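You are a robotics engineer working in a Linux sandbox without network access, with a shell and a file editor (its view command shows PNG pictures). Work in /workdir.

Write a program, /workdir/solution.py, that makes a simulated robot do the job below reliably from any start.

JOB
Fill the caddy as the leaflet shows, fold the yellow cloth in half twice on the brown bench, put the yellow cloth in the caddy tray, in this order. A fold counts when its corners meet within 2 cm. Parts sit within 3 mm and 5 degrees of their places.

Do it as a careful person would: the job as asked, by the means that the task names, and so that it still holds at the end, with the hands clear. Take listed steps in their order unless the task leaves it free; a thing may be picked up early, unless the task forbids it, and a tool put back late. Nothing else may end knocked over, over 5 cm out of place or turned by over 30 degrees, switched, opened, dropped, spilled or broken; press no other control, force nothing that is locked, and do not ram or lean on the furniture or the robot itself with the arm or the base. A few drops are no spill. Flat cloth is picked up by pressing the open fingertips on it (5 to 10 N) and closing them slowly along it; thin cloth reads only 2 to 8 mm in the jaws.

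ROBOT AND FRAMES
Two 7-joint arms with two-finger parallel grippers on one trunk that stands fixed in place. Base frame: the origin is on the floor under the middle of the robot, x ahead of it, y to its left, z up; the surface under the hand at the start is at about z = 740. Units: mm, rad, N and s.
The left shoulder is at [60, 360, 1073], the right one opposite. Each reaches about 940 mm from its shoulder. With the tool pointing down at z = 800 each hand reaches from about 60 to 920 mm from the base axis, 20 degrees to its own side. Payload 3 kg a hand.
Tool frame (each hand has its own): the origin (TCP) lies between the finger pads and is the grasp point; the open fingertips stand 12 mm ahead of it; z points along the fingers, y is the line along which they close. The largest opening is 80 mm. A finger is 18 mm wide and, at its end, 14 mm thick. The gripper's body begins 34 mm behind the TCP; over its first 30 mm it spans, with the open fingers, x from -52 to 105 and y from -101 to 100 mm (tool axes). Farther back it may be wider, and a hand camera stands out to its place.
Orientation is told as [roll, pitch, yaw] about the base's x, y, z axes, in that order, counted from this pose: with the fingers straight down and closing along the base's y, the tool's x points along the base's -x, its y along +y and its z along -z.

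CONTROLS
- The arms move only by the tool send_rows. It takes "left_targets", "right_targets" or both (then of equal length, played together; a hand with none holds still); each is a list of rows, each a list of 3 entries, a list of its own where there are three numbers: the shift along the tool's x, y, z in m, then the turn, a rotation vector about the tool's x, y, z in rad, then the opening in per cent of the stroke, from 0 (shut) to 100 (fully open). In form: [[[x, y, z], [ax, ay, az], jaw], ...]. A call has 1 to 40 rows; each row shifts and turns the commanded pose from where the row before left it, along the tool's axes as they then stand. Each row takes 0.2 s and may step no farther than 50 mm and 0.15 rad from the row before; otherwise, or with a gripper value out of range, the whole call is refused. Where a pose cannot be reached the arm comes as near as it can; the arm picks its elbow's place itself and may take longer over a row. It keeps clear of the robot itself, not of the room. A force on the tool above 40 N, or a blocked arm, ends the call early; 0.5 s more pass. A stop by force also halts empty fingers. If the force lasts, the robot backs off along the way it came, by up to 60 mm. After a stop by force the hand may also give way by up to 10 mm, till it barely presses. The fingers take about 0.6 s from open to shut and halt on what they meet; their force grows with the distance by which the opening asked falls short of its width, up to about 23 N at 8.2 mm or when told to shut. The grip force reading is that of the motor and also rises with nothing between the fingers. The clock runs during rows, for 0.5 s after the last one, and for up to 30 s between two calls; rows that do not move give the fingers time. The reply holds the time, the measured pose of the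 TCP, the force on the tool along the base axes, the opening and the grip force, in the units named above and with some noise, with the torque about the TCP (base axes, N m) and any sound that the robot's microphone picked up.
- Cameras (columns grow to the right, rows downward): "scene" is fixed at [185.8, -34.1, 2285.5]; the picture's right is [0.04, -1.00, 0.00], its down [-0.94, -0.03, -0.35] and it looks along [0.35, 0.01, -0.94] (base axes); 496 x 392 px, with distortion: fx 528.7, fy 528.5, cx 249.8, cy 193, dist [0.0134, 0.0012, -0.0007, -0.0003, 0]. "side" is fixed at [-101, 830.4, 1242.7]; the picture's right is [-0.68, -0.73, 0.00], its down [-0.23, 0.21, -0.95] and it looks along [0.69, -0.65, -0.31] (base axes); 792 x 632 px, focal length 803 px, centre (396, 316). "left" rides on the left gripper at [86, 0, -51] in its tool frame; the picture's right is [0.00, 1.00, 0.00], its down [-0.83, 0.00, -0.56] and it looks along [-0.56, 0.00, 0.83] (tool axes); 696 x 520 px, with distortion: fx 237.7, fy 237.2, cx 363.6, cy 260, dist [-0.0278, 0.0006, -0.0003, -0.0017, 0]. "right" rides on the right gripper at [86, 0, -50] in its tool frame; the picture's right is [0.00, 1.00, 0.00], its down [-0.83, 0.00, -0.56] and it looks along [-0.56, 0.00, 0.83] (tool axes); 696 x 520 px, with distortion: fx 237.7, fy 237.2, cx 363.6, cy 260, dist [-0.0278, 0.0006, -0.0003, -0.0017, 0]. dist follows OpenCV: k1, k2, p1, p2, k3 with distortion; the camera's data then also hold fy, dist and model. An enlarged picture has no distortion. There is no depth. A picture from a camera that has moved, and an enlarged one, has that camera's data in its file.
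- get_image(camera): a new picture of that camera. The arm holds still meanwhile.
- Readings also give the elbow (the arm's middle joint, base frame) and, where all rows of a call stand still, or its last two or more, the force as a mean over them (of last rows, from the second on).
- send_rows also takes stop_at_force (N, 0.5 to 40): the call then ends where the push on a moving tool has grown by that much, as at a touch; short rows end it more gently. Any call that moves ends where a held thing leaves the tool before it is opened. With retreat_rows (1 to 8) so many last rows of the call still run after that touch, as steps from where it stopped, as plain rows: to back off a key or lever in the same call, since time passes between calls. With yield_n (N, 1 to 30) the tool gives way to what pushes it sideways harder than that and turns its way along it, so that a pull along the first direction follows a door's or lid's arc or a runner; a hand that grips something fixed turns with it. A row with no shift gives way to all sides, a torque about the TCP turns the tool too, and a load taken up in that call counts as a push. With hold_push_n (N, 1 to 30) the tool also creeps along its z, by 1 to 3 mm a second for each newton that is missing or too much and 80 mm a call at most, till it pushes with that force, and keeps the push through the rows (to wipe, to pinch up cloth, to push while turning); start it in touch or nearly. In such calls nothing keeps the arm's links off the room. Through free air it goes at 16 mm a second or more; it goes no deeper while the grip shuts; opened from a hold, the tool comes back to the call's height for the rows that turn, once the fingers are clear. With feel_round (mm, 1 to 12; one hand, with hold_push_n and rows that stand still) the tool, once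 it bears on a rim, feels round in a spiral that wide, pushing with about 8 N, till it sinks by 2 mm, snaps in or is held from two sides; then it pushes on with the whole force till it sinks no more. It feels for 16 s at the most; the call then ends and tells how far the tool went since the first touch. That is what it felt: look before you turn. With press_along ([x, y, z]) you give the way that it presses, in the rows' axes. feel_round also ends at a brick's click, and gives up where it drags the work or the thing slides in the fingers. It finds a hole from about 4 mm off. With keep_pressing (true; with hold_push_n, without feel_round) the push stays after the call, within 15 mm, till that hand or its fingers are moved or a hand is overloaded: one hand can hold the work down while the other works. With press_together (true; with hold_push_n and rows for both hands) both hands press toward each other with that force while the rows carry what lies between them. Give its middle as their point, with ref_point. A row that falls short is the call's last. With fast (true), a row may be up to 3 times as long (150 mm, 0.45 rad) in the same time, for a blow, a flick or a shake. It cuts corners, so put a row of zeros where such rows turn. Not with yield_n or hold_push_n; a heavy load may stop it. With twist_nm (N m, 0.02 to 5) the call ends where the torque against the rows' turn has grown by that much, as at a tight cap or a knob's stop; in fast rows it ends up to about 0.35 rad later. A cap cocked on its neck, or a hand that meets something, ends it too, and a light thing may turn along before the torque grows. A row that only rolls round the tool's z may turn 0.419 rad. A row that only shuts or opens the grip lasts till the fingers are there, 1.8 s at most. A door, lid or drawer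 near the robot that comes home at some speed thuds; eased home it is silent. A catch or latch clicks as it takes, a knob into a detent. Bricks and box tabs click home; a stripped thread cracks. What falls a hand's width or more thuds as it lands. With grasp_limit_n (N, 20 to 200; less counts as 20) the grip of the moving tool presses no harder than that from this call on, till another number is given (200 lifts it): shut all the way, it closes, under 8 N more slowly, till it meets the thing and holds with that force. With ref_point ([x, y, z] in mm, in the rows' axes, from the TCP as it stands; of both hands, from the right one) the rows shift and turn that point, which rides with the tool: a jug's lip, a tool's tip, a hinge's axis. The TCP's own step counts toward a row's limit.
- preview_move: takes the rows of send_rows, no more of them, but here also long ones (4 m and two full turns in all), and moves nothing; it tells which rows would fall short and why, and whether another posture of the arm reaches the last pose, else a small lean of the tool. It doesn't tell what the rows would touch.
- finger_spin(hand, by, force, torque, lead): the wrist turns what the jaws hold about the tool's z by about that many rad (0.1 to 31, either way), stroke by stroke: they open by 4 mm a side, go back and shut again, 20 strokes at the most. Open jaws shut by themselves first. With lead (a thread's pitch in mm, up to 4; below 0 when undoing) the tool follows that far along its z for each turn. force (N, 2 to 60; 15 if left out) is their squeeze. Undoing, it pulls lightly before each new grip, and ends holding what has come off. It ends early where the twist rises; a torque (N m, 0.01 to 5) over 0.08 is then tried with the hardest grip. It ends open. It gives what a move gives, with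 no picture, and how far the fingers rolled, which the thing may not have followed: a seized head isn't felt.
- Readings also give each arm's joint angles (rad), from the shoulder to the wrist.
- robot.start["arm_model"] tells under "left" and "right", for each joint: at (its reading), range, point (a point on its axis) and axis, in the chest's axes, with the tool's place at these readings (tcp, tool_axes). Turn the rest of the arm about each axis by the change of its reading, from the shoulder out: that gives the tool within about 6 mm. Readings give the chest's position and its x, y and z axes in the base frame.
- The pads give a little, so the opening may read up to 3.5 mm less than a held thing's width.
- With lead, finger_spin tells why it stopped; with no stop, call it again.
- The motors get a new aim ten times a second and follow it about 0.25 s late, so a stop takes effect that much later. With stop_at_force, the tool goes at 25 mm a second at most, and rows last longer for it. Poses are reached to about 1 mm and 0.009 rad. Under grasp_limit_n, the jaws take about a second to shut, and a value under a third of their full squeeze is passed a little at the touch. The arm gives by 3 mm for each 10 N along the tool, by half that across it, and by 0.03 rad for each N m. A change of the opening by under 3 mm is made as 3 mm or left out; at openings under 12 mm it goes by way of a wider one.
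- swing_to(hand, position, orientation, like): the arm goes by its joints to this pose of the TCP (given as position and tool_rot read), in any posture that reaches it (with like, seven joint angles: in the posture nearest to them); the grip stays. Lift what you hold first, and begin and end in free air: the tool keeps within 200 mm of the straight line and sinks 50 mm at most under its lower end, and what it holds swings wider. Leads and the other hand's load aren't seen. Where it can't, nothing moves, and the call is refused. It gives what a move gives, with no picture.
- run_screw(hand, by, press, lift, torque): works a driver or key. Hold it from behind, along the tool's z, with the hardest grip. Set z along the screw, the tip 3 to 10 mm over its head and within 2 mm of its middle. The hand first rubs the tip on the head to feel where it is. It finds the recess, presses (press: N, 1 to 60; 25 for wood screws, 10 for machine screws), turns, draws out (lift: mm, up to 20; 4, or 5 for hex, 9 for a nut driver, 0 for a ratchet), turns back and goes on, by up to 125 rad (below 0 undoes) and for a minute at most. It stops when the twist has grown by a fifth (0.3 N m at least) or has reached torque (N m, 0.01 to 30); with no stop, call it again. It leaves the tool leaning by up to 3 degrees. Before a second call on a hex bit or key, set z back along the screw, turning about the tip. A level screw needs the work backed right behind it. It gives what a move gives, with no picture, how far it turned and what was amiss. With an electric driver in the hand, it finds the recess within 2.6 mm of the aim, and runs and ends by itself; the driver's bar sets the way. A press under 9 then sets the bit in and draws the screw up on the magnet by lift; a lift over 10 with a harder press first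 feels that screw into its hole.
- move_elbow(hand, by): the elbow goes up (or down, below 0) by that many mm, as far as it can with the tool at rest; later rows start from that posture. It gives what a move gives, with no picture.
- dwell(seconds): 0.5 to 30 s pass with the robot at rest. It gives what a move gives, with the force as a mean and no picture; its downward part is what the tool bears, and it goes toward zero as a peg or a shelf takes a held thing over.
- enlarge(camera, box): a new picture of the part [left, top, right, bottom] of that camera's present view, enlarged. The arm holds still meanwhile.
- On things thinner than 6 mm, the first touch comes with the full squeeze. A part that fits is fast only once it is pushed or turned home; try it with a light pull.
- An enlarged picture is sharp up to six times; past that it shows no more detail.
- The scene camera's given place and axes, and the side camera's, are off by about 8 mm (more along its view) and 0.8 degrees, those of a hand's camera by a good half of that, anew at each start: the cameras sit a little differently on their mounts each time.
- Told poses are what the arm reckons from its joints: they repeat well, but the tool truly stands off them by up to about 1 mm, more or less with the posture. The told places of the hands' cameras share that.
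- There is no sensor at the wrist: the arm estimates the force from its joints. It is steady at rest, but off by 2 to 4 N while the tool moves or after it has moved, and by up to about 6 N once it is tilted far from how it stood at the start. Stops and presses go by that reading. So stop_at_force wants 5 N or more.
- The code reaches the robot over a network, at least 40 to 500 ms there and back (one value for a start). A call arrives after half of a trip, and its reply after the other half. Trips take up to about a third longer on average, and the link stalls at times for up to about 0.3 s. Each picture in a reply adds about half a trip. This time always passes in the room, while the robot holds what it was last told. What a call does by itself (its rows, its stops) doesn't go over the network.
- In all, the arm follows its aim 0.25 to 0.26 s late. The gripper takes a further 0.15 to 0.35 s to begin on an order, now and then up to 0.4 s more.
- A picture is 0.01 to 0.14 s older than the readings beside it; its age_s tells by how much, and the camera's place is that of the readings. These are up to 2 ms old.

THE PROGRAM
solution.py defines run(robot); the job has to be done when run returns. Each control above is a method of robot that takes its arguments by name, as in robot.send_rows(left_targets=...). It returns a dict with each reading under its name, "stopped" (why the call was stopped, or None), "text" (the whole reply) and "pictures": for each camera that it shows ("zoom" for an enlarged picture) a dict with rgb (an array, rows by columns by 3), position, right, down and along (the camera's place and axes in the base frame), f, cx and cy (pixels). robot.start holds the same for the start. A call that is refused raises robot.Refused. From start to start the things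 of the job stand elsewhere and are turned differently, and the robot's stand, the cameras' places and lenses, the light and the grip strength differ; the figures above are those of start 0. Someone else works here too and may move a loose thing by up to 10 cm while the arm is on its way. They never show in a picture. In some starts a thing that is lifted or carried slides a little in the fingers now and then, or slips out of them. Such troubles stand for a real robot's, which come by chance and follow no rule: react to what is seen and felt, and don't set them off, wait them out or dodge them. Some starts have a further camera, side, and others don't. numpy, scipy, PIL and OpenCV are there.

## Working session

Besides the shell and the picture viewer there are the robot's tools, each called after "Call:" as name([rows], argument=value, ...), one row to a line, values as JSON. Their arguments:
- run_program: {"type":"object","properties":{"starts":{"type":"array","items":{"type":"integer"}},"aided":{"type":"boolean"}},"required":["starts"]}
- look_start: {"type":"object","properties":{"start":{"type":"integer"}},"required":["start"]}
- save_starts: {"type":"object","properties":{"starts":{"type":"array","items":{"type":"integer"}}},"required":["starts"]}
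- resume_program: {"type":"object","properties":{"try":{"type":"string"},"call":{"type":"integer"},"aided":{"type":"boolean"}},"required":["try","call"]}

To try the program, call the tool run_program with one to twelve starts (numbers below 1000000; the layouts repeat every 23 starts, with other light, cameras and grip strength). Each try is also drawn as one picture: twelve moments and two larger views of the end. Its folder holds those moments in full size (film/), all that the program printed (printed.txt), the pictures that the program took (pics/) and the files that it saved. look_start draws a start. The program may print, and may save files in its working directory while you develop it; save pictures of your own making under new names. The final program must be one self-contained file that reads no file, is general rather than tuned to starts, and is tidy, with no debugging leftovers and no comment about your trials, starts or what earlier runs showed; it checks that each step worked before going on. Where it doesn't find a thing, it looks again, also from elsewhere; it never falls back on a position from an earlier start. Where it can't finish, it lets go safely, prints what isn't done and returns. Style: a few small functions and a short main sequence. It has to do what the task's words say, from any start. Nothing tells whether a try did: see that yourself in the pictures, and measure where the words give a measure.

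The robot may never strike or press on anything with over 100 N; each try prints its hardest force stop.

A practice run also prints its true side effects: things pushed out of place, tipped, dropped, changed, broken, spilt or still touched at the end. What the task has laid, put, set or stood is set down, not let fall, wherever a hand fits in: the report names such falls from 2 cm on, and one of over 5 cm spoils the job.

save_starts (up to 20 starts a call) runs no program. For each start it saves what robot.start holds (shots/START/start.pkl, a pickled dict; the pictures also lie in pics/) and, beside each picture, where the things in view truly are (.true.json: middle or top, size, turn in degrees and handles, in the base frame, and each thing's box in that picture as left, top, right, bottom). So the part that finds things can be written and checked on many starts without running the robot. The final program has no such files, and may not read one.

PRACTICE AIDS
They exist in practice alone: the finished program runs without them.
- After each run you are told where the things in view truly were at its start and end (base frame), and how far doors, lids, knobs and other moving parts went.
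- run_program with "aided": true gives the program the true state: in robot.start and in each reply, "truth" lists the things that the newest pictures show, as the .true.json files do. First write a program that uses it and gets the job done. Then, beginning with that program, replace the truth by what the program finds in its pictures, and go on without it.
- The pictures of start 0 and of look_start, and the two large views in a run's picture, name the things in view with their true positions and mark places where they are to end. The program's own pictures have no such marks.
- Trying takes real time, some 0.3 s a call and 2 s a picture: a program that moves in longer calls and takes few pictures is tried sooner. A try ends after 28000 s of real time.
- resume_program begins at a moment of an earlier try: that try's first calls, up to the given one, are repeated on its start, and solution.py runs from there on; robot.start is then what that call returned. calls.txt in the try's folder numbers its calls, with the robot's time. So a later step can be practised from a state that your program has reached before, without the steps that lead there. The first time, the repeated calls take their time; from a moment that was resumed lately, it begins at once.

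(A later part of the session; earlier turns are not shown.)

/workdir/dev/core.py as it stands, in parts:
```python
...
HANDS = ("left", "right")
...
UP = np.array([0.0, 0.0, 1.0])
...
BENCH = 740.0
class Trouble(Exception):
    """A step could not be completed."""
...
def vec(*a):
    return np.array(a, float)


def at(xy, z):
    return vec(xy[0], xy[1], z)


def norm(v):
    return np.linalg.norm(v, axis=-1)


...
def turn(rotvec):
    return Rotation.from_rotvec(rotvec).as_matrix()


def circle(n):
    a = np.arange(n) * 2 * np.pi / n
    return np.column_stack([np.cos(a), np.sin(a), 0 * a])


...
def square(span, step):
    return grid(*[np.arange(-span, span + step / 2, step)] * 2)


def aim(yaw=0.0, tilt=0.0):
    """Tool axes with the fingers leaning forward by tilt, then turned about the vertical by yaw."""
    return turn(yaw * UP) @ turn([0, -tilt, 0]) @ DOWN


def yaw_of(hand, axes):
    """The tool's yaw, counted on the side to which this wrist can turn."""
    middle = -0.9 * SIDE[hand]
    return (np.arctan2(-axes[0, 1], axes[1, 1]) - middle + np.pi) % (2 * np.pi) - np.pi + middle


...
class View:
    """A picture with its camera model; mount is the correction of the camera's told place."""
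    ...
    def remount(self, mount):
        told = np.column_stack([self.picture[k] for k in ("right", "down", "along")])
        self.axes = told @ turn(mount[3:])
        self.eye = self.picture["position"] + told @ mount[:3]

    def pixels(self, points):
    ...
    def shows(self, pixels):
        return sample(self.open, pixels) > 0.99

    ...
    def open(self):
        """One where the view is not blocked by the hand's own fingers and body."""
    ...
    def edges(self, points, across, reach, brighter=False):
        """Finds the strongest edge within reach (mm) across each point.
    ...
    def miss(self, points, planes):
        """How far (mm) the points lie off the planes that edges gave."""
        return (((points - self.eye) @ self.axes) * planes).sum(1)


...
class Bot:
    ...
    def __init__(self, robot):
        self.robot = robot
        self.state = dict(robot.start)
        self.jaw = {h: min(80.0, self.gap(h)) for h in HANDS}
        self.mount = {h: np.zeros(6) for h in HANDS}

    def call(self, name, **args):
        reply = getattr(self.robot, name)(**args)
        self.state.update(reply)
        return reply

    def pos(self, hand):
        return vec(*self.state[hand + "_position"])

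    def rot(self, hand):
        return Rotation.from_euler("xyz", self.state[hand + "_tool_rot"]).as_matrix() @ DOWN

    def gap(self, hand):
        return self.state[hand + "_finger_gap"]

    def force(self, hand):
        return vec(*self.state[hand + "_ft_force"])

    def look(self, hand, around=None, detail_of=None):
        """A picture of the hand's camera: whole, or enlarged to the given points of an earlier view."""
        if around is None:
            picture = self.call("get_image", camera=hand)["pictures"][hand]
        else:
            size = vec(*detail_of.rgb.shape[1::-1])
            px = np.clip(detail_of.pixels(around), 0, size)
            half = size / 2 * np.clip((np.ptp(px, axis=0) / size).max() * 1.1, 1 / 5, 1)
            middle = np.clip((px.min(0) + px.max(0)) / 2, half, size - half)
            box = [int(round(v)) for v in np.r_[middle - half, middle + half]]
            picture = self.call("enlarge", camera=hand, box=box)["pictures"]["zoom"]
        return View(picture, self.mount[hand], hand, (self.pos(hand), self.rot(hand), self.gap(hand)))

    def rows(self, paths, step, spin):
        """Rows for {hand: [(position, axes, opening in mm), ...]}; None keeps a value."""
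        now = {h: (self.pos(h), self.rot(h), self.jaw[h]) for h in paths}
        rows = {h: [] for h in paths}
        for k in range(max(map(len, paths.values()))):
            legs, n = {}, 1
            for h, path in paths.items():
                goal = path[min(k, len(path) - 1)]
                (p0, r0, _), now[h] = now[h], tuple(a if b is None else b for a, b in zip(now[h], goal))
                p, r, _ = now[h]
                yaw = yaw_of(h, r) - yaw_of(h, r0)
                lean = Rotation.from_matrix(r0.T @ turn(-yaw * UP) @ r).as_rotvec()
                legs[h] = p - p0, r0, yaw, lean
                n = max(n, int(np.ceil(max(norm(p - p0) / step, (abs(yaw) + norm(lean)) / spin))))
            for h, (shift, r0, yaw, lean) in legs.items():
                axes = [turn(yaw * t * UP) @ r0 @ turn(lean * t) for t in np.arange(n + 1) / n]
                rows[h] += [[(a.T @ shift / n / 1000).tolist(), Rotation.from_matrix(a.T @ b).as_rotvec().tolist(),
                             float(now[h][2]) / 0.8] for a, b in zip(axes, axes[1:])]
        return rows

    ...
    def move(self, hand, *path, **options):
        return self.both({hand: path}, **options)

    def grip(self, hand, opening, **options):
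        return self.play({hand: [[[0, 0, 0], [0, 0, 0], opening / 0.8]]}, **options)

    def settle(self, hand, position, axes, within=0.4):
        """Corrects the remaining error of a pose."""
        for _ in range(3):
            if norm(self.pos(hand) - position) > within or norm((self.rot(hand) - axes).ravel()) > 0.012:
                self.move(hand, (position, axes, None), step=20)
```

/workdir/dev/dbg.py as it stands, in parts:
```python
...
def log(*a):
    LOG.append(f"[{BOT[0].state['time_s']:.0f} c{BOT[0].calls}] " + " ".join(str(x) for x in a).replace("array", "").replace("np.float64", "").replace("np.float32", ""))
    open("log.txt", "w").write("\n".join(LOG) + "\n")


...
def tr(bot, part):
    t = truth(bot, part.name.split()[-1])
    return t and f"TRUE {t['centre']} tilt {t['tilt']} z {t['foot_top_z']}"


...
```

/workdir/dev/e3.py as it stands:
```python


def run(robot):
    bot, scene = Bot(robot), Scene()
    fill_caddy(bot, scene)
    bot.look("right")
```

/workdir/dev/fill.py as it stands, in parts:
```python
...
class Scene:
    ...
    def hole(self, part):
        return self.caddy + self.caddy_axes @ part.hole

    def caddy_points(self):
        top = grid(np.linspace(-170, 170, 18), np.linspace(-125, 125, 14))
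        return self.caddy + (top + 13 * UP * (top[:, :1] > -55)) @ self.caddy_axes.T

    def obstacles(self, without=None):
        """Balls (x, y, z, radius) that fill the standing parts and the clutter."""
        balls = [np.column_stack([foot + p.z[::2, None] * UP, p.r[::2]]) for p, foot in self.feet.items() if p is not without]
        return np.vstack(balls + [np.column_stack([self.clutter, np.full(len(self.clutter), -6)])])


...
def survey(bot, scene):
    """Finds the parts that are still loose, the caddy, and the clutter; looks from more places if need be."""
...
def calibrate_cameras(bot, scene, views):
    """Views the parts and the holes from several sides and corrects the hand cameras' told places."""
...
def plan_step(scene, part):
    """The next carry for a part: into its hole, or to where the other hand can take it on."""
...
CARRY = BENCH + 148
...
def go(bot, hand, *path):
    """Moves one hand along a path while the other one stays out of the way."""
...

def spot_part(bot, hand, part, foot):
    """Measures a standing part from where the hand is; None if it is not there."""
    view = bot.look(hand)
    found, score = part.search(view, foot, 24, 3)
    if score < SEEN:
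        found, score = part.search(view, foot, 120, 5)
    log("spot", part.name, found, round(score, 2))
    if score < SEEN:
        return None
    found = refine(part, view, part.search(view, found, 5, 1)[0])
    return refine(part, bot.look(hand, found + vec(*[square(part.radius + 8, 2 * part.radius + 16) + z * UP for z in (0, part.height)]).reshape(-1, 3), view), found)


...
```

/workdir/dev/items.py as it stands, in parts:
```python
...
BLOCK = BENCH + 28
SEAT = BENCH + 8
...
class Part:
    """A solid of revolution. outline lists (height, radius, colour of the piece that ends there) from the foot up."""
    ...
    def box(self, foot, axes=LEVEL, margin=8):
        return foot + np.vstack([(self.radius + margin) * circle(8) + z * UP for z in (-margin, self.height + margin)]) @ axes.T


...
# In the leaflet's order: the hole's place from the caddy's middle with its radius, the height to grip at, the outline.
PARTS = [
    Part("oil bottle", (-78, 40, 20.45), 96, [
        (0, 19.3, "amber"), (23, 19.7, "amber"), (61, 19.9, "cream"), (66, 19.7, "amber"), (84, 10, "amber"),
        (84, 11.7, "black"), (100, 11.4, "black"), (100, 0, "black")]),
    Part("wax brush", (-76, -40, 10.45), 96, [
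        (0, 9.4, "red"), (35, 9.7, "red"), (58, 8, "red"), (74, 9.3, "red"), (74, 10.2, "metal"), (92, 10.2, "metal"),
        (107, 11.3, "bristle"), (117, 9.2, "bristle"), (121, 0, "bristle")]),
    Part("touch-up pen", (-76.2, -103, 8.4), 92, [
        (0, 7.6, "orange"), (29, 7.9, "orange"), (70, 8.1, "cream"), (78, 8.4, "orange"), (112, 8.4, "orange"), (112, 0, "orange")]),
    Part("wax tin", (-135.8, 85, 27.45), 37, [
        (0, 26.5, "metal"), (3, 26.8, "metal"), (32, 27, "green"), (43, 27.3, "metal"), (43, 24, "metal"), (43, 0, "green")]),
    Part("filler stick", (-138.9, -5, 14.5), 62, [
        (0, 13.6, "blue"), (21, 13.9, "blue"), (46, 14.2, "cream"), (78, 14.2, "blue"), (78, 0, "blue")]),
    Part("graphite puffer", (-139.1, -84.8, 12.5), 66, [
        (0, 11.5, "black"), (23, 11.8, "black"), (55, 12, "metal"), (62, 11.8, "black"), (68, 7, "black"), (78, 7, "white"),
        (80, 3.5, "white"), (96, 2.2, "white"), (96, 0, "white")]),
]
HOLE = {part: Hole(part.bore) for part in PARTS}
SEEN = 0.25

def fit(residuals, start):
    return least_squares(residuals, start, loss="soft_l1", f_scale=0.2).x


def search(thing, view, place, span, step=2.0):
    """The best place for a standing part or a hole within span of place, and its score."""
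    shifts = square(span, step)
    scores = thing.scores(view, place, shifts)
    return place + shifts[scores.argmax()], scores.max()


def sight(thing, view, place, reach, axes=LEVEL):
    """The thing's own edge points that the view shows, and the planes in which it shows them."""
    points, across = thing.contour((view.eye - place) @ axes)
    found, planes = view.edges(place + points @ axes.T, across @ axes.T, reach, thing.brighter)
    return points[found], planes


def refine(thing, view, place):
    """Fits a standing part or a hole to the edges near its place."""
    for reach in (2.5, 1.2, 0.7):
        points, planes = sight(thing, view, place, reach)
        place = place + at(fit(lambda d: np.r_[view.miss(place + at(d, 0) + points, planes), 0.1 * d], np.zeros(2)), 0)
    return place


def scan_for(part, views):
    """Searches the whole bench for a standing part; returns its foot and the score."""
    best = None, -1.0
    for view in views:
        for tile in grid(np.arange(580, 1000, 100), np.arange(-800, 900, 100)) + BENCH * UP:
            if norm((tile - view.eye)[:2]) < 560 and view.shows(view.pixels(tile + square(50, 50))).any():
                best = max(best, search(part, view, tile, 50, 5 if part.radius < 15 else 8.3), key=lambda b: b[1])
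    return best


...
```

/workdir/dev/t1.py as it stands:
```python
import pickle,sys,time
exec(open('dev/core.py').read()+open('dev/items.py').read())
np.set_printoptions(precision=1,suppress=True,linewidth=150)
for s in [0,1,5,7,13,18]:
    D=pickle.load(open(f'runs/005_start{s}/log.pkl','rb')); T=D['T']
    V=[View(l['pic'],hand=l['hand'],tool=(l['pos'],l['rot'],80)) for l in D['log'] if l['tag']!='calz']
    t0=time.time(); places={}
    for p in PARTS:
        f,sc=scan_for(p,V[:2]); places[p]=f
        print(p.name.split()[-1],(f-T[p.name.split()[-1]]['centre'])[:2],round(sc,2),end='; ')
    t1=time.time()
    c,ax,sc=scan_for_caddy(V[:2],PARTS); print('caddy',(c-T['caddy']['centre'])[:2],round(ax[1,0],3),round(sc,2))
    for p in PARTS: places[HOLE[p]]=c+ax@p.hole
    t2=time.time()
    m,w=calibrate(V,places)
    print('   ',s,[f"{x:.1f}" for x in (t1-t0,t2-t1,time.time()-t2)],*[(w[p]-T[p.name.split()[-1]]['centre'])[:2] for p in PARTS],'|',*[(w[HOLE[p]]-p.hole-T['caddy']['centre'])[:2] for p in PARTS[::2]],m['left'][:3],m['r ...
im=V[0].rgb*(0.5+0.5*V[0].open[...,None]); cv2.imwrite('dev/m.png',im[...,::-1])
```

View /workdir/dev/m.png

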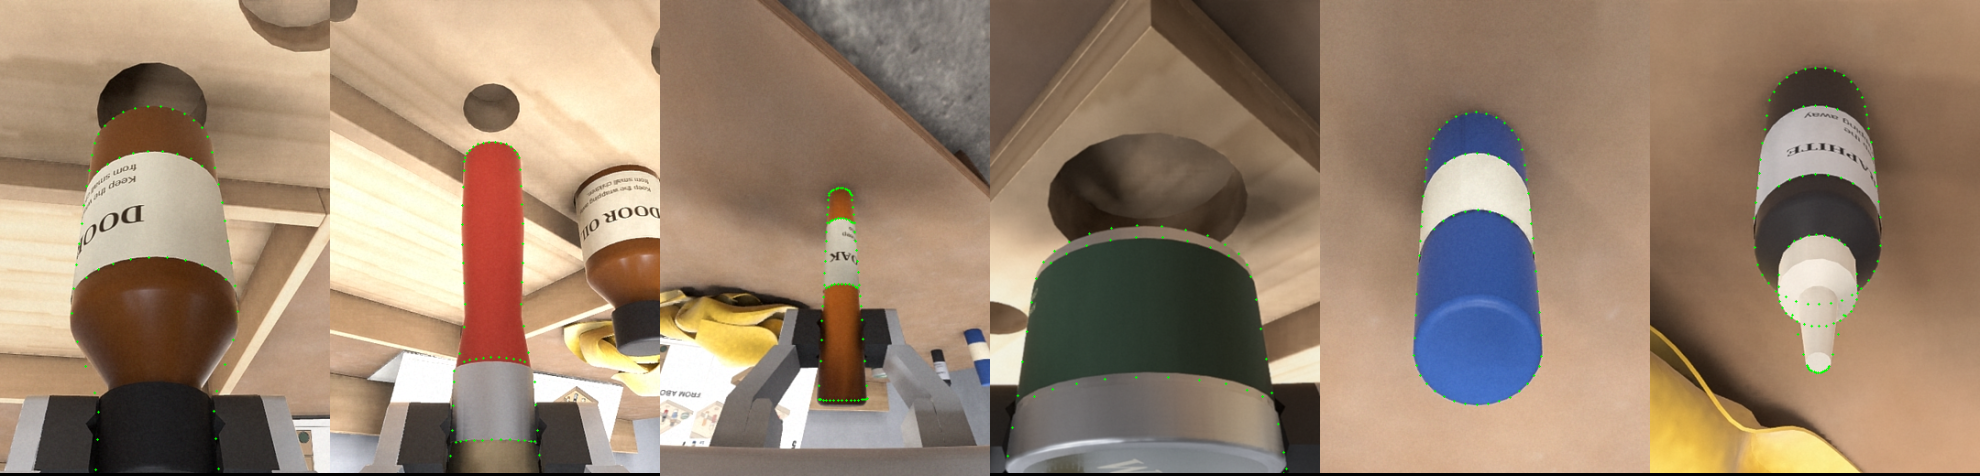

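```bash
cd /workdir; python3 - <<'E'
s=open('/workdir/dev/items.py').read()
i=s.index("PARTS = ["); j=s.index("HOLE = {")
s=s[:i]+'''PARTS = [
    Part("oil bottle", (-78, 40, 20.45), 96, [
        (0, 19.7, "amber"), (23.2, 20.4, "amber"), (60.3, 20.4, "cream"), (65.4, 19.8, "amber"), (83.5, 10, "amber"),
        (83.6, 12.1, "black"), (100, 11.8, "black"), (100, 0, "black")]),
    Part("wax brush", (-76, -40, 10.45), 96, [
        (0, 9.8, "red"), (31, 9.9, "red"), (58.5, 7.9, "red"), (74.5, 9.8, "red"), (74.6, 10.4, "metal"), (92.3, 10.4, "metal"),
        (108, 11.5, "bristle"), (118.3, 9.2, "bristle"), (121, 0, "bristle")]),
    Part("touch-up pen", (-76.2, -103, 8.4), 92, [
        (0, 7.9, "orange"), (28.9, 8.3, "orange"), (70.4, 8.4, "cream"), (78.7, 8.6, "orange"), (111.6, 8.5, "orange"),
        (111.6, 0, "orange")]),
    Part("wax tin", (-135.8, 85, 27.45), 36, [
        (0, 26.3, "metal"), (3.7, 27.2, "metal"), (31.6, 27, "green"), (42.6, 27.5, "metal"), (43, 24.1, "metal"), (43, 0, "green")]),
    Part("filler stick", (-138.9, -5, 14.5), 60, [
        (0, 13.9, "blue"), (21.1, 14.4, "blue"), (46.3, 14.6, "cream"), (77.3, 14.5, "blue"), (77.3, 0, "blue")]),
    Part("graphite puffer", (-139.1, -84.8, 12.5), 66, [
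        (0, 11.8, "black"), (23.1, 12.3, "black"), (55.3, 12.5, "metal"), (62.3, 11.7, "black"), (68.3, 7.2, "black"),
        (76.5, 7.1, "white"), (79, 3.8, "white"), (96, 2, "white"), (96, 0, "white")]),
]
'''+s[j:]
s=s.replace('''def scan_for(part''','''def fit_pose(part, view, foot, axes, spread):
    """Fits a part's foot and axes to its edges. spread: how far they may shift (mm) and turn (rad) along their axes."""
    def pose(x):
        turned = axes @ turn(at(x[3:] * spread[3:], 0))
        return foot + axes @ (x[:3] * spread[:3]) + part.hold * (axes - turned)[:, 2], turned

    def residuals(x):
        place, turned = pose(x)
        return np.r_[view.miss(place + points @ turned.T, planes), 0.25 * x]

    x = np.zeros(5)
    for reach in (3, 2, 1.2, 0.7):
        points, planes = sight(part, view, pose(x)[0], reach, pose(x)[1])
        x = fit(residuals, x)
    return pose(x)


def fit_caddy(views, free, middle, axes):
    """Fits the caddy's middle and axes to the rims of its free holes."""
    def residuals(x):
        turned = turn(x[3] / 100 * UP) @ axes
        misses = [view.miss(middle + x[:3] + turned @ p.hole + points, planes) for view, p, points, planes in rims]
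        return np.concatenate(misses + [x * [0.05, 0.05, 0.5, 0.5]])

    x = np.zeros(4)
    for reach in (2.5, 1.2, 0.6):
        rims = [(view, p, *sight(HOLE[p], view, middle + x[:3] + turn(x[3] / 100 * UP) @ axes @ p.hole, reach)) for view in views for p in free]
        x = fit(residuals, x)
    return middle + x[:3], turn(x[3] / 100 * UP) @ axes


def scan_for(part''')
open('/workdir/dev/items.py','w').write(s)

s=open('/workdir/dev/fill.py').read()
s=s.replace("""        balls = [np.column_stack([foot + p.z[::2, None] * UP, p.r[::2]]) for""","""        balls = [np.column_stack([foot + p.z[:, None] * UP, p.r]) for""")
s=s.replace("top + 13 * UP","top + 17 * UP")
i=s.index("def spot_part(")
s=s[:i]+'''def refresh(scene, view):
    """Follows the loose parts that this view shows in a new place."""
    for part, foot in list(scene.feet.items()):
        if part not in scene.seated and view.shows(view.pixels(part.box(foot, margin=0))).mean() > 0.6:
            found, score = search(part, view, foot, 9, 3)
            if score < SEEN:
                found, score = search(part, view, foot, 120, 5)
                if score > SEEN + 0.1:
                    log("MOVED", part.name, foot, found, score)
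                    scene.feet[part] = search(part, view, found, 6)[0]


def spot(bot, scene, part, hand, closely):
    """Measures a standing part from where the hand is; None if it is no longer at its place."""
    view, foot = bot.look(hand), scene.feet[part]
    refresh(scene, view)
    found, score = search(part, view, foot, 12)
    log("spot", part.name, found, round(score, 2))
    if score < SEEN - 0.1 * closely or scene.feet[part] is not foot:
        if scene.feet[part] is foot:
            del scene.feet[part]
        return None
    scene.feet[part] = refine(part, view, found)
    return scene.feet[part]


def rise(bot, hand, z=BENCH + 190):
    if bot.pos(hand)[2] < z - 5:
        bot.move(hand, (at(bot.pos(hand), z), None, None))


def pick(bot, scene, part, hand, axes):
    """Grips a standing part, looking at it on the way down. Returns whether it is in the fingers."""
    planned = scene.feet[part]
    high = BENCH + 170 - 60 * min(axes[2, 0], 0)
    go(bot, hand, (at(bot.pos(hand), max(bot.pos(hand)[2], high)), None, None), *[(at(planned, high), axes, part.opening)] * 2)
    for z in (BENCH + part.hold + 28, BENCH + part.hold, None):
        foot = spot(bot, scene, part, hand, z is None)
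        if foot is None or norm(foot - planned) > 14:
            return False
        if z is None:
            break
        go(bot, hand, (at(foot, bot.pos(hand)[2]), axes, None), (at(foot, z + 5), axes, None), (at(foot, z), axes, None))
    bot.settle(hand, foot + part.hold * UP, axes, 1.5)
    bot.grip(hand, 0)
    log("gripped", bot.gap(hand), bot.pos(hand) - foot, bot.force(hand), tr(bot, part))
    return abs(bot.gap(hand) - part.width + 1) < 4


def in_tool(bot, hand, foot, axes):
    return bot.rot(hand).T @ (foot - bot.pos(hand)), bot.rot(hand).T @ axes


def in_base(bot, hand, held):
    return bot.pos(hand) + bot.rot(hand) @ held[0], bot.rot(hand) @ held[1]


def tool_pose(held, foot, axes):
    """The tool's pose that stands the held part upright at foot, with about the given axes."""
    axes = turn(np.cross(axes @ held[1][:, 2], UP)) @ axes
    return foot - axes @ held[0], axes, None


def follow_slide(bot, hand, part, held, view, also):
    """Measures how the part now sits in the fingers, in an enlarged view that includes the points also."""
    foot, axes = in_base(bot, hand, held)
    slides = -np.arange(-6, 36, 1.5)[:, None] * axes[:, 2]
    best = None, None, -1.0
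    for pitch in np.radians([0, -3, 3, -7, 7, -12, 12]):
        turned = axes @ turn([0, pitch, 0])
        place = foot + part.hold * (axes - turned)[:, 2]
        scores = part.scores(view, place, slides, turned) - 0.5 * abs(pitch)
        best = max(best, (place + slides[scores.argmax()], turned, scores.max()), key=lambda b: b[2])
    close = bot.look(hand, np.vstack([part.box(*best[:2], 4), also]), view)
    new = fit_pose(part, close, *best[:2], vec(2, 0.6, 4, 0.006, 0.02))
    log("slide", round(best[2], 2), axes.T @ (best[0] - foot), "->", axes.T @ (new[0] - foot), np.degrees(axes.T @ new[1][:, 2])[:2], new[0], tr(bot, part))
    return in_tool(bot, hand, *new), close


def find_hole(scene, part, view):
    """Updates the caddy's place from a view above the part's hole."""
    free, shifts = [p for p in PARTS if p not in scene.seated], square(12, 1.5)
    scores = sum(np.maximum(HOLE[p].scores(view, scene.hole(p), shifts), 0) for p in free)
    if scores.max() < 0.1 * len(free) + 0.05:
        scene.caddy = None
        raise Trouble("the caddy is no longer at its place")
    return free, scene.caddy + shifts[scores.argmax()]


def lower(bot, hand, held, foot, axes, above):
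    """Lowers the held part toward foot till it touches; returns how far above foot it stopped."""
    near = tool_pose(held, at(foot, above), axes)
    bot.move(hand, near, step=14)
    bot.settle(hand, *near[:2], 0.3)
    log("near", bot.pos(hand) - near[0])
    bot.move(hand, tool_pose(held, foot - 3 * UP, axes), step=5, stop_at_force=6)
    return in_base(bot, hand, held)[0][2] - foot[2]


def insert(bot, scene, part, hand, held, axes):
    """Lowers the held part into its hole; if it meets the rim, lifts it, looks and tries a little to one side."""
    for nudge in ((0, 0), (0, 0), (1.3, 0), (-1.3, 0), (0, 1.2), (0, -1.2), (2.6, 0), (-2.6, 0)):
        go(bot, hand, *[tool_pose(held, scene.hole(part) + (42 + k) * UP, axes) for k in (2, 0)])
        view = bot.look(hand)
        free, middle = find_hole(scene, part, view)
        held, close = follow_slide(bot, hand, part, held, view, scene.hole(part) + (part.bore + 6) * circle(8))
        middle, scene.caddy_axes = fit_caddy([view, close], free, middle, scene.caddy_axes)
        log("caddy", middle, middle - scene.caddy)
        scene.caddy = at(middle, BLOCK)
        seat = at(scene.hole(part), SEAT) + turn(yaw_of(hand, axes) * UP) @ at(nudge, 0)
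        short = lower(bot, hand, held, seat, axes, BLOCK + 12)
        log("INSERT", part.name, nudge, round(short, 1), bot.force(hand), tr(bot, part))
        if short < 5:
            return at(scene.hole(part), SEAT)
        rise(bot, hand, bot.pos(hand)[2] + 25)
    raise Trouble(f"the {part.name} does not go into its hole")


def stand(bot, part, hand, held, foot, axes):
    """Stands the held part on the bench."""
    for _ in range(3):
        go(bot, hand, *[tool_pose(held, foot + (42 + k) * UP, axes) for k in (2, 0)])
        held, _ = follow_slide(bot, hand, part, held, bot.look(hand), bot.pos(hand))
        short = lower(bot, hand, held, foot, axes, BENCH + 14)
        log("stand", round(short, 1), tr(bot, part))
        if short < 5:
            break
    return foot


def carry(bot, scene, part, plan, goal):
    """Takes a part to the goal: its hole, or a place on the bench."""
    _, hand, tilt, here, there = plan
    log("PLAN", part.name, np.round(plan[0], 1), hand, np.degrees(plan[2:]).round(), goal)
    if pick(bot, scene, part, hand, aim(here, tilt)):
        foot, upright = scene.feet.pop(part), turn(here * UP)
        view = bot.look(hand, part.box(foot), View(bot.last[hand].picture, bot.mount[hand]))
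        new = fit_pose(part, view, foot, upright, vec(3, 3, 0.7, 0.012, 0.008))
        log("A", upright.T @ (new[0] - foot), np.degrees(upright.T @ new[1][:, 2])[:2], new[0], tr(bot, part))
        held, axes = in_tool(bot, hand, *new), aim(there, tilt)
        go(bot, hand, (at(bot.pos(hand), CARRY + part.hold), None, None), tool_pose(held, at(goal, CARRY), axes))
        if goal[2] == SEAT:
            scene.feet[part] = insert(bot, scene, part, hand, held, axes)
            scene.seated.append(part)
        else:
            scene.feet[part] = stand(bot, part, hand, held, goal, axes)
    bot.grip(hand, max(bot.jaw[hand], part.width + 12))
    rise(bot, hand)
    log("left", tr(bot, part))


def fill_caddy(bot, scene):
    calibrate_cameras(bot, scene, survey(bot, scene))
    for part in PARTS:
        for _ in range(6):
            if part not in scene.feet or scene.caddy is None:
                survey(bot, scene)
            if part in scene.feet:
                try:
                    carry(bot, scene, part, *plan_step(scene, part))
                except Trouble as trouble:
                    log("TROUBLE", trouble, bot.gap("left"), bot.gap("right"), tr(bot, part))
                    bot.call("dwell", seconds=2)
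                    log("TROUBLE", tr(bot, part))
                    for hand in HANDS:
                        bot.grip(hand, 80)
                        rise(bot, hand)
                    survey(bot, scene)
            if part in scene.seated or part not in scene.feet:
                break
'''
s=s.replace("view = bot.look(hand, part.box(foot), View(bot.last[hand].picture, bot.mount[hand]))","view = bot.look(hand, part.box(foot))")
s=s.replace("close = bot.look(hand, np.vstack([part.box(*best[:2], 4), also]), view)","close = bot.look(hand, np.vstack([part.box(*best[:2], 4), also]))")
open('/workdir/dev/fill.py','w').write(s)

s=open('/workdir/dev/core.py').read()
i=s.index("    def look(self"); j=s.index("    def rows(self")
s=s[:i]+'''    def look(self, hand, points=None):
        """A picture of the hand's camera: whole, or enlarged to the given points."""
        if points is None:
            picture = self.call("get_image", camera=hand)["pictures"][hand]
        else:
            picture = self.call("enlarge", camera=hand, box=self.box_round(hand, points))["pictures"]["zoom"]
        return View(picture, self.mount[hand], hand, (self.pos(hand), self.rot(hand), self.gap(hand)))

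    def box_round(self, hand, points):
        """The part of the hand camera's present view that holds the points, worked out from its first picture."""
        view, position, axes = self.first[hand]
        view.remount(self.mount[hand])
        size = vec(*view.rgb.shape[1::-1])
        px = np.clip(view.pixels(position + (points - self.pos(hand)) @ self.rot(hand) @ axes.T), 0, size)
        half = size / 2 * np.clip((np.ptp(px, axis=0) / size).max() * 1.1, 1 / 5, 0.9)
        middle = np.clip((px.min(0) + px.max(0)) / 2, half, size - half)
        return [int(round(v)) for v in np.r_[middle - half, middle + half]]

'''+s[j:]
s=s.replace('''        self.mount = {h: np.zeros(6) for h in HANDS}
''','''        self.mount = {h: np.zeros(6) for h in HANDS}
        self.first = {}
        for h in HANDS:
            picture = self.state["pictures"].get(h) or self.call("get_image", camera=h)["pictures"][h]
            self.first[h] = View(picture), self.pos(h), self.rot(h)
''')
open('/workdir/dev/core.py','w').write(s)
E
cat dev/core.py dev/items.py dev/fill.py dev/e3.py dev/dbg.py > solution.py; python3 -m pyflakes solution.py 2>&1 | head; python3 dev/t1.py 2>&1 | grep -v bottle | cut -c1-170
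```

```text
python3.13: No module named pyflakes
[ WARN:0@31.933] global loadsave.cpp:1063 imwrite_ Unsupported depth image for selected encoder is fallbacked to CV_8U.
    0 ['2.9', '0.4', '2.4'] [ 1.6 -4. ] [ 0.1 -1.3] [0.4 0.4] [2.3 5.4] [-0.1  0.4] [-0.1  4.5] | [ 0.3 -0.9] [ 0.8 -0.7] [ 0.4 -1.1] [ -1.4   6.3 -12. ] [-1.2  1.1  2.9]
    1 ['2.8', '0.2', '1.5'] [59.6 -2. ] [ 2.3 -0.2] [ 0.8 -0.6] [1.5 2.1] [ 2.9 -0.1] [ 0.3 -0. ] | [ 1.1 -1.3] [ 0.8 -1.2] [ 0.9 -0.9] [ 0.8  4.3 -2.8] [ 2.8 -1.2  1.3]
    5 ['3.0', '0.3', '1.8'] [1.4 2.2] [0.4 0.8] [ 0.1 -0.2] [0.8 0.9] [ 0.  -0.8] [-1.3  2.9] | [ 1.9 -0.2] [ 2.2 -0.4] [ 1.8 -0.2] [ 0.   5.2 -8.7] [ 0.2  2.2 -1.6]
    7 ['3.3', '0.3', '1.8'] [1.9 0.5] [ 2.6 -0.1] [ 1.7 -0.9] [2.2 0.2] [0.5 0.2] [ 1.3 -1.6] | [ 0.3 -1.2] [ 0.1 -1.8] [-0.1 -1.1] [0.8 0.6 2. ] [-0.8  6.5 -0.4]
    13 ['3.4', '0.3', '1.8'] [ 2.5 -1.2] [ 2.8 -0.7] [ 1.6 -1.1] [ 0.5 -0.6] [ 1.8 -0.2] [1.9 0.5] | [ 0.3 -0.6] [ 0.6 -0.5] [ 0.3 -0.7] [ 4.7  2.1 -3. ] [ 1.1 -0.1 -1.3]
    18 ['2.9', '0.3', '1.7'] [0.2 0.2] [ 1.  -0.2] [ 0.1 -0.7] [ 0.5 -0.5] [ 0.1 -1.2] [1.3 0.2] | [ 0.5 -0.4] [ 0.4 -0.5] [ 0.3 -0.2] [-1.9  3.1  3.2] [ 5.2 -2.5  4.4]
```

```bash
cd /workdir && ls -la . dev runs && wc -l dev/*.py && cat dev/core.py
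```

```text
.:
total 76
drwxr-xr-x  7 agent agent  4096 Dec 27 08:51 .
drwxr-xr-x 22 root  root   4096 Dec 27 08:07 ..
drwxr-xr-x  2 agent agent  4096 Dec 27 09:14 dev
drwxr-xr-x  2 agent agent  4096 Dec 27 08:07 pics
drwxr-xr-x 14 agent agent  4096 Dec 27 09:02 runs
drwxr-xr-x 25 agent agent  4096 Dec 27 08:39 shots
-rw-r--r--  1 agent agent 43236 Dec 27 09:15 solution.py
drwxr-xr-x  3 agent agent  4096 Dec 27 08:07 start0

dev:
total 6372
drwxr-xr-x 2 agent agent    4096 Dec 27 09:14 .
drwxr-xr-x 7 agent agent    4096 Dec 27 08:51 ..
-rw-r--r-- 1 agent agent    1372 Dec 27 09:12 ba.py
-rw-r--r-- 1 agent agent    2632 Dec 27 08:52 ba2.py
-rw-r--r-- 1 agent agent   11443 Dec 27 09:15 core.py
-rw-r--r-- 1 agent agent    1799 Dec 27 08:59 dbg.py
-rw-r--r-- 1 agent agent    1047 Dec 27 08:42 e1.py
-rw-r--r-- 1 agent agent    1253 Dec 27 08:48 e2.py
-rw-r--r-- 1 agent agent     104 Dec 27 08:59 e3.py
-rw-r--r-- 1 agent agent   17411 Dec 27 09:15 fill.py
-rw-r--r-- 1 agent agent   12479 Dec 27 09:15 items.py
-rw-r--r-- 1 agent agent     636 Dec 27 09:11 lv.py
-rw-r--r-- 1 agent agent  506847 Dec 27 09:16 m.png
-rw-r--r-- 1 agent agent     602 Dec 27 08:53 mleft.pkl
-rw-r--r-- 1 agent agent     653 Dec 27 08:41 mont.py
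-rw-r--r-- 1 agent agent    1042 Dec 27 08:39 ov.py
-rw-r--r-- 1 agent agent 3143415 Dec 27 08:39 ov0.png
-rw-r--r-- 1 agent agent 2755379 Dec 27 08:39 ov1.png
-rw-r--r-- 1 agent agent    2827 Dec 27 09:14 shape.py
-rw-r--r-- 1 agent agent    1074 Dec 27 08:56 t1.py
-rw-r--r-- 1 agent agent     853 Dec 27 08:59 t2.py
-rw-r--r-- 1 agent agent    1473 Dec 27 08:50 v.py

runs:
total 56
drwxr-xr-x 14 agent agent 4096 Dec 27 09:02 .
drwxr-xr-x  7 agent agent 4096 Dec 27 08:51 ..
drwxr-xr-x  4 agent agent 4096 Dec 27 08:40 003_start0
drwxr-xr-x  4 agent agent 4096 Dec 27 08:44 004_start0
drwxr-xr-x  4 agent agent 4096 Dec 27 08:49 005_start0
drwxr-xr-x  4 agent agent 4096 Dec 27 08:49 005_start1
drwxr-xr-x  4 agent agent 4096 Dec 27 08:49 005_start13
drwxr-xr-x  4 agent agent 4096 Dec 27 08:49 005_start18
drwxr-xr-x  4 agent agent 4096 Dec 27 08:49 005_start5
drwxr-xr-x  4 agent agent 4096 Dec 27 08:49 005_start7
drwxr-xr-x  4 agent agent 4096 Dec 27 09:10 006_start0
drwxr-xr-x  4 agent agent 4096 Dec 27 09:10 006_start1
drwxr-xr-x  4 agent agent 4096 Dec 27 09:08 006_start3
drwxr-xr-x  4 agent agent 4096 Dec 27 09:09 006_start7
   30 dev/ba.py
   44 dev/ba2.py
  271 dev/core.py
   69 dev/dbg.py
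   23 dev/e1.py
   24 dev/e2.py
    6 dev/e3.py
  363 dev/fill.py
  247 dev/items.py
   14 dev/lv.py
   13 dev/mont.py
   19 dev/ov.py
   46 dev/shape.py
   17 dev/t1.py
   13 dev/t2.py
   27 dev/v.py
 1226 total
from functools import cached_property

import cv2
import numpy as np
from scipy.optimize import least_squares
from scipy.spatial.transform import Rotation

HANDS = ("left", "right")
SIDE = {"left": 1, "right": -1}
DOWN = np.diag([-1.0, 1.0, -1.0])
UP = np.array([0.0, 0.0, 1.0])
LEVEL = np.eye(3)
BENCH = 740.0


class Trouble(Exception):
    """A step could not be completed."""


# ---------------------------------------------------------------- geometry

def vec(*a):
    return np.array(a, float)


def at(xy, z):
    return vec(xy[0], xy[1], z)


def norm(v):
    return np.linalg.norm(v, axis=-1)


def unit(v):
    return v / (norm(v)[..., None] + 1e-12)


def turn(rotvec):
    return Rotation.from_rotvec(rotvec).as_matrix()


def circle(n):
    a = np.arange(n) * 2 * np.pi / n
    return np.column_stack([np.cos(a), np.sin(a), 0 * a])


def grid(xs, ys):
    return np.stack(np.meshgrid(xs, ys, [0.0], indexing="ij"), -1).reshape(-1, 3)


def square(span, step):
    return grid(*[np.arange(-span, span + step / 2, step)] * 2)


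def aim(yaw=0.0, tilt=0.0):
    """Tool axes with the fingers leaning forward by tilt, then turned about the vertical by yaw."""
    return turn(yaw * UP) @ turn([0, -tilt, 0]) @ DOWN


def yaw_of(hand, axes):
    """The tool's yaw, counted on the side to which this wrist can turn."""
    middle = -0.9 * SIDE[hand]
    return (np.arctan2(-axes[0, 1], axes[1, 1]) - middle + np.pi) % (2 * np.pi) - np.pi + middle


def shoulder(hand):
    return vec(60, 360 * SIDE[hand], 1073)


def bearing(hand, point):
    d = point[:2] - shoulder(hand)[:2]
    return np.arctan2(d[1], d[0])


def spare_reach(hand, point, axes):
    """How many mm the arm could still stretch at this pose."""
    d = point - 207 * axes[:, 2] - shoulder(hand)
    along = d @ axes[:, 2]
    return 715 - np.hypot(along, np.sqrt(d @ d - along ** 2) - 88)


# ---------------------------------------------------------------- cameras

def sample(image, pixels):
    """Interpolated values of an image at pixels of any shape; zero outside it."""
    flat = pixels.reshape(-1, 2)
    padded = np.zeros((len(flat) // 1000 * 1000 + 1000, 2), np.float32)
    padded[:len(flat)] = flat
    out = cv2.remap(image, padded.reshape(-1, 1000, 2), None, cv2.INTER_LINEAR)
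    return out.reshape((-1,) + image.shape[2:])[:len(flat)].reshape(pixels.shape[:-1] + image.shape[2:])


class View:
    """A picture with its camera model; mount is the correction of the camera's told place."""

    def __init__(self, picture, mount=np.zeros(6), hand=None, tool=None):
        self.picture, self.hand, self.tool = picture, hand, tool
        self.rgb = picture["rgb"]
        self.focal = vec(picture["f"], picture.get("fy", picture["f"]))
        self.centre = vec(picture["cx"], picture["cy"])
        self.dist = np.asarray(picture.get("dist", np.zeros(5)), float)
        self.maps = {}
        self.remount(mount)

    def remount(self, mount):
        told = np.column_stack([self.picture[k] for k in ("right", "down", "along")])
        self.axes = told @ turn(mount[3:])
        self.eye = self.picture["position"] + told @ mount[:3]

    def pixels(self, points):
        c = (np.asarray(points, float) - self.eye) @ self.axes
        x, y = (np.clip(c[..., k] / np.maximum(c[..., 2], 1e-3), -2.2, 2.2) for k in (0, 1))
        k1, k2, p1, p2, k3 = self.dist
        s = x * x + y * y
        g = 1 + s * (k1 + s * (k2 + s * k3))
        u = x * g + 2 * p1 * x * y + p2 * (s + 2 * x * x)
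        v = y * g + p1 * (s + 2 * y * y) + 2 * p2 * x * y
        return np.stack([u, v], -1) * self.focal + self.centre

    def rays(self, pixels):
        n = (np.asarray(pixels, float).reshape(-1, 1, 2) - self.centre) / self.focal
        n = cv2.undistortPoints(n, LEVEL, self.dist)[:, 0]
        return np.column_stack([n, np.ones(len(n))]) @ self.axes.T

    def on_level(self, pixels, z):
        d = self.rays(pixels)
        return self.eye + d * ((z - self.eye[2]) / d[:, 2])[:, None]

    def shows(self, pixels):
        return sample(self.open, pixels) > 0.99

    @cached_property
    def open(self):
        """One where the view is not blocked by the hand's own fingers and body."""
        mask = np.ones(self.rgb.shape[:2], np.uint8)
        if self.tool:
            position, axes, gap = self.tool
            finger = [(x, gap / 2 + y, z) for x in (-12, 12) for y, z in ((-2, 15), (17, 15), (-2, -12), (8, -34), (42, -34))]
            body = [(x, y, z) for x, z in ((-40, -32), (22, -32), (22, -60)) for y in (-110, 110)]
            for part in (vec(*finger), vec(*finger) * [1, -1, 1], vec(*body)):
                cv2.fillConvexPoly(mask, cv2.convexHull(self.pixels(position + part @ axes.T).astype(np.int32)), 0)
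        return mask.astype(np.float32)

    @cached_property
    def soft(self):
        return cv2.GaussianBlur(self.rgb.astype(np.float32), (0, 0), 0.7)

    @cached_property
    def tint(self):
        """Colours relative to the bench's: log ratios red/green and blue/green, and log brightness."""
        px = self.pixels(grid(np.arange(540, 1000, 8), np.arange(-320, 320, 8) + np.clip(self.eye[1], -200, 200)) + BENCH * UP)
        rgb = sample(self.soft, px[self.shows(px)]) + 1
        warm = (rgb[:, 0] > 1.1 * rgb[:, 2]) & (rgb[:, 0] < 2 * rgb[:, 2])
        bench = np.median(rgb[warm], 0) if warm.sum() > 20 else vec(170, 140, 120)
        f = np.log((self.soft + 12) / (bench + 12))
        return np.stack([f[..., 0] - f[..., 1], f[..., 2] - f[..., 1], f.mean(-1)], -1).astype(np.float32)

    def edges(self, points, across, reach, brighter=False):
        """Finds the strongest edge within reach (mm) across each point.

        Returns which were found, and for these the normal of the plane through the eye and the edge, in camera axes."""
        pixel = norm(points - self.eye)[:, None] / self.focal[0]
        t = np.linspace(-1, 1, 61) * (reach + 3 * pixel)
        px = self.pixels(points[:, None] + t[..., None] * across[:, None])
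        slope = np.gradient(np.sqrt(sample(self.soft, px)), axis=1) / ((t[:, 1:2] - t[:, :1]) / pixel)[..., None]
        strength = np.maximum(slope.sum(2), 0) / 1.7 if brighter else norm(slope)
        best = np.argmax(strength * (np.abs(t) <= reach + pixel), 1)[:, None]
        peak, where = np.take_along_axis(strength, best, 1), np.take_along_axis(t, best, 1)
        weight = np.maximum(strength - 0.6 * peak, 0) * (np.abs(t - where) < 2 * pixel) + 1e-9
        ray = unit(points + across * ((t * weight).sum(1) / weight.sum(1))[:, None] - self.eye)
        found = (peak[:, 0] > 0.2) & self.shows(px[:, 10]) & self.shows(px[:, -11])
        return found, unit(across - ray * (across * ray).sum(1)[:, None])[found] @ self.axes

    def miss(self, points, planes):
        """How far (mm) the points lie off the planes that edges gave."""
        return (((points - self.eye) @ self.axes) * planes).sum(1)


# ---------------------------------------------------------------- the robot

class Bot:
    """Absolute moves and calibrated views on top of the robot's controls."""

    def __init__(self, robot):
        self.robot = robot
        self.state = dict(robot.start)
        self.jaw = {h: min(80.0, self.gap(h)) for h in HANDS}
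        self.mount = {h: np.zeros(6) for h in HANDS}
        self.first = {}
        for h in HANDS:
            picture = self.state["pictures"].get(h) or self.call("get_image", camera=h)["pictures"][h]
            self.first[h] = View(picture), self.pos(h), self.rot(h)

    def call(self, name, **args):
        reply = getattr(self.robot, name)(**args)
        self.state.update(reply)
        return reply

    def pos(self, hand):
        return vec(*self.state[hand + "_position"])

    def rot(self, hand):
        return Rotation.from_euler("xyz", self.state[hand + "_tool_rot"]).as_matrix() @ DOWN

    def gap(self, hand):
        return self.state[hand + "_finger_gap"]

    def force(self, hand):
        return vec(*self.state[hand + "_ft_force"])

    def look(self, hand, points=None):
        """A picture of the hand's camera: whole, or enlarged to the given points."""
        if points is None:
            picture = self.call("get_image", camera=hand)["pictures"][hand]
        else:
            picture = self.call("enlarge", camera=hand, box=self.box_round(hand, points))["pictures"]["zoom"]
        return View(picture, self.mount[hand], hand, (self.pos(hand), self.rot(hand), self.gap(hand)))

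    def box_round(self, hand, points):
        """The part of the hand camera's present view that holds the points, worked out from its first picture."""
        view, position, axes = self.first[hand]
        view.remount(self.mount[hand])
        size = vec(*view.rgb.shape[1::-1])
        px = np.clip(view.pixels(position + (points - self.pos(hand)) @ self.rot(hand) @ axes.T), 0, size)
        half = size / 2 * np.clip((np.ptp(px, axis=0) / size).max() * 1.1, 1 / 5, 0.9)
        middle = np.clip((px.min(0) + px.max(0)) / 2, half, size - half)
        return [int(round(v)) for v in np.r_[middle - half, middle + half]]

    def rows(self, paths, step, spin):
        """Rows for {hand: [(position, axes, opening in mm), ...]}; None keeps a value."""
        now = {h: (self.pos(h), self.rot(h), self.jaw[h]) for h in paths}
        rows = {h: [] for h in paths}
        for k in range(max(map(len, paths.values()))):
            legs, n = {}, 1
            for h, path in paths.items():
                goal = path[min(k, len(path) - 1)]
                (p0, r0, _), now[h] = now[h], tuple(a if b is None else b for a, b in zip(now[h], goal))
                p, r, _ = now[h]
                yaw = yaw_of(h, r) - yaw_of(h, r0)
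                lean = Rotation.from_matrix(r0.T @ turn(-yaw * UP) @ r).as_rotvec()
                legs[h] = p - p0, r0, yaw, lean
                n = max(n, int(np.ceil(max(norm(p - p0) / step, (abs(yaw) + norm(lean)) / spin))))
            for h, (shift, r0, yaw, lean) in legs.items():
                axes = [turn(yaw * t * UP) @ r0 @ turn(lean * t) for t in np.arange(n + 1) / n]
                rows[h] += [[(a.T @ shift / n / 1000).tolist(), Rotation.from_matrix(a.T @ b).as_rotvec().tolist(),
                             float(now[h][2]) / 0.8] for a, b in zip(axes, axes[1:])]
        return rows

    def play(self, rows, **options):
        for i in range(0, max(map(len, rows.values())), 40):
            part = {h: r[i:i + 40] for h, r in rows.items()}
            reply = self.call("send_rows", **{h + "_targets": r for h, r in part.items()}, **options)
            self.jaw.update({h: r[-1][2] * 0.8 for h, r in part.items()})
            if reply["stopped"]:
                return reply["stopped"]

    def both(self, paths, step=45.0, spin=0.145, **options):
        """Moves the hands together; returns why the move was stopped, if it was."""
        return self.play(self.rows(paths, step, spin), **options)

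    def move(self, hand, *path, **options):
        return self.both({hand: path}, **options)

    def grip(self, hand, opening, **options):
        return self.play({hand: [[[0, 0, 0], [0, 0, 0], opening / 0.8]]}, **options)

    def settle(self, hand, position, axes, within=0.4):
        """Corrects the remaining error of a pose."""
        for _ in range(3):
            if norm(self.pos(hand) - position) > within or norm((self.rot(hand) - axes).ravel()) > 0.012:
                self.move(hand, (position, axes, None), step=20)
```

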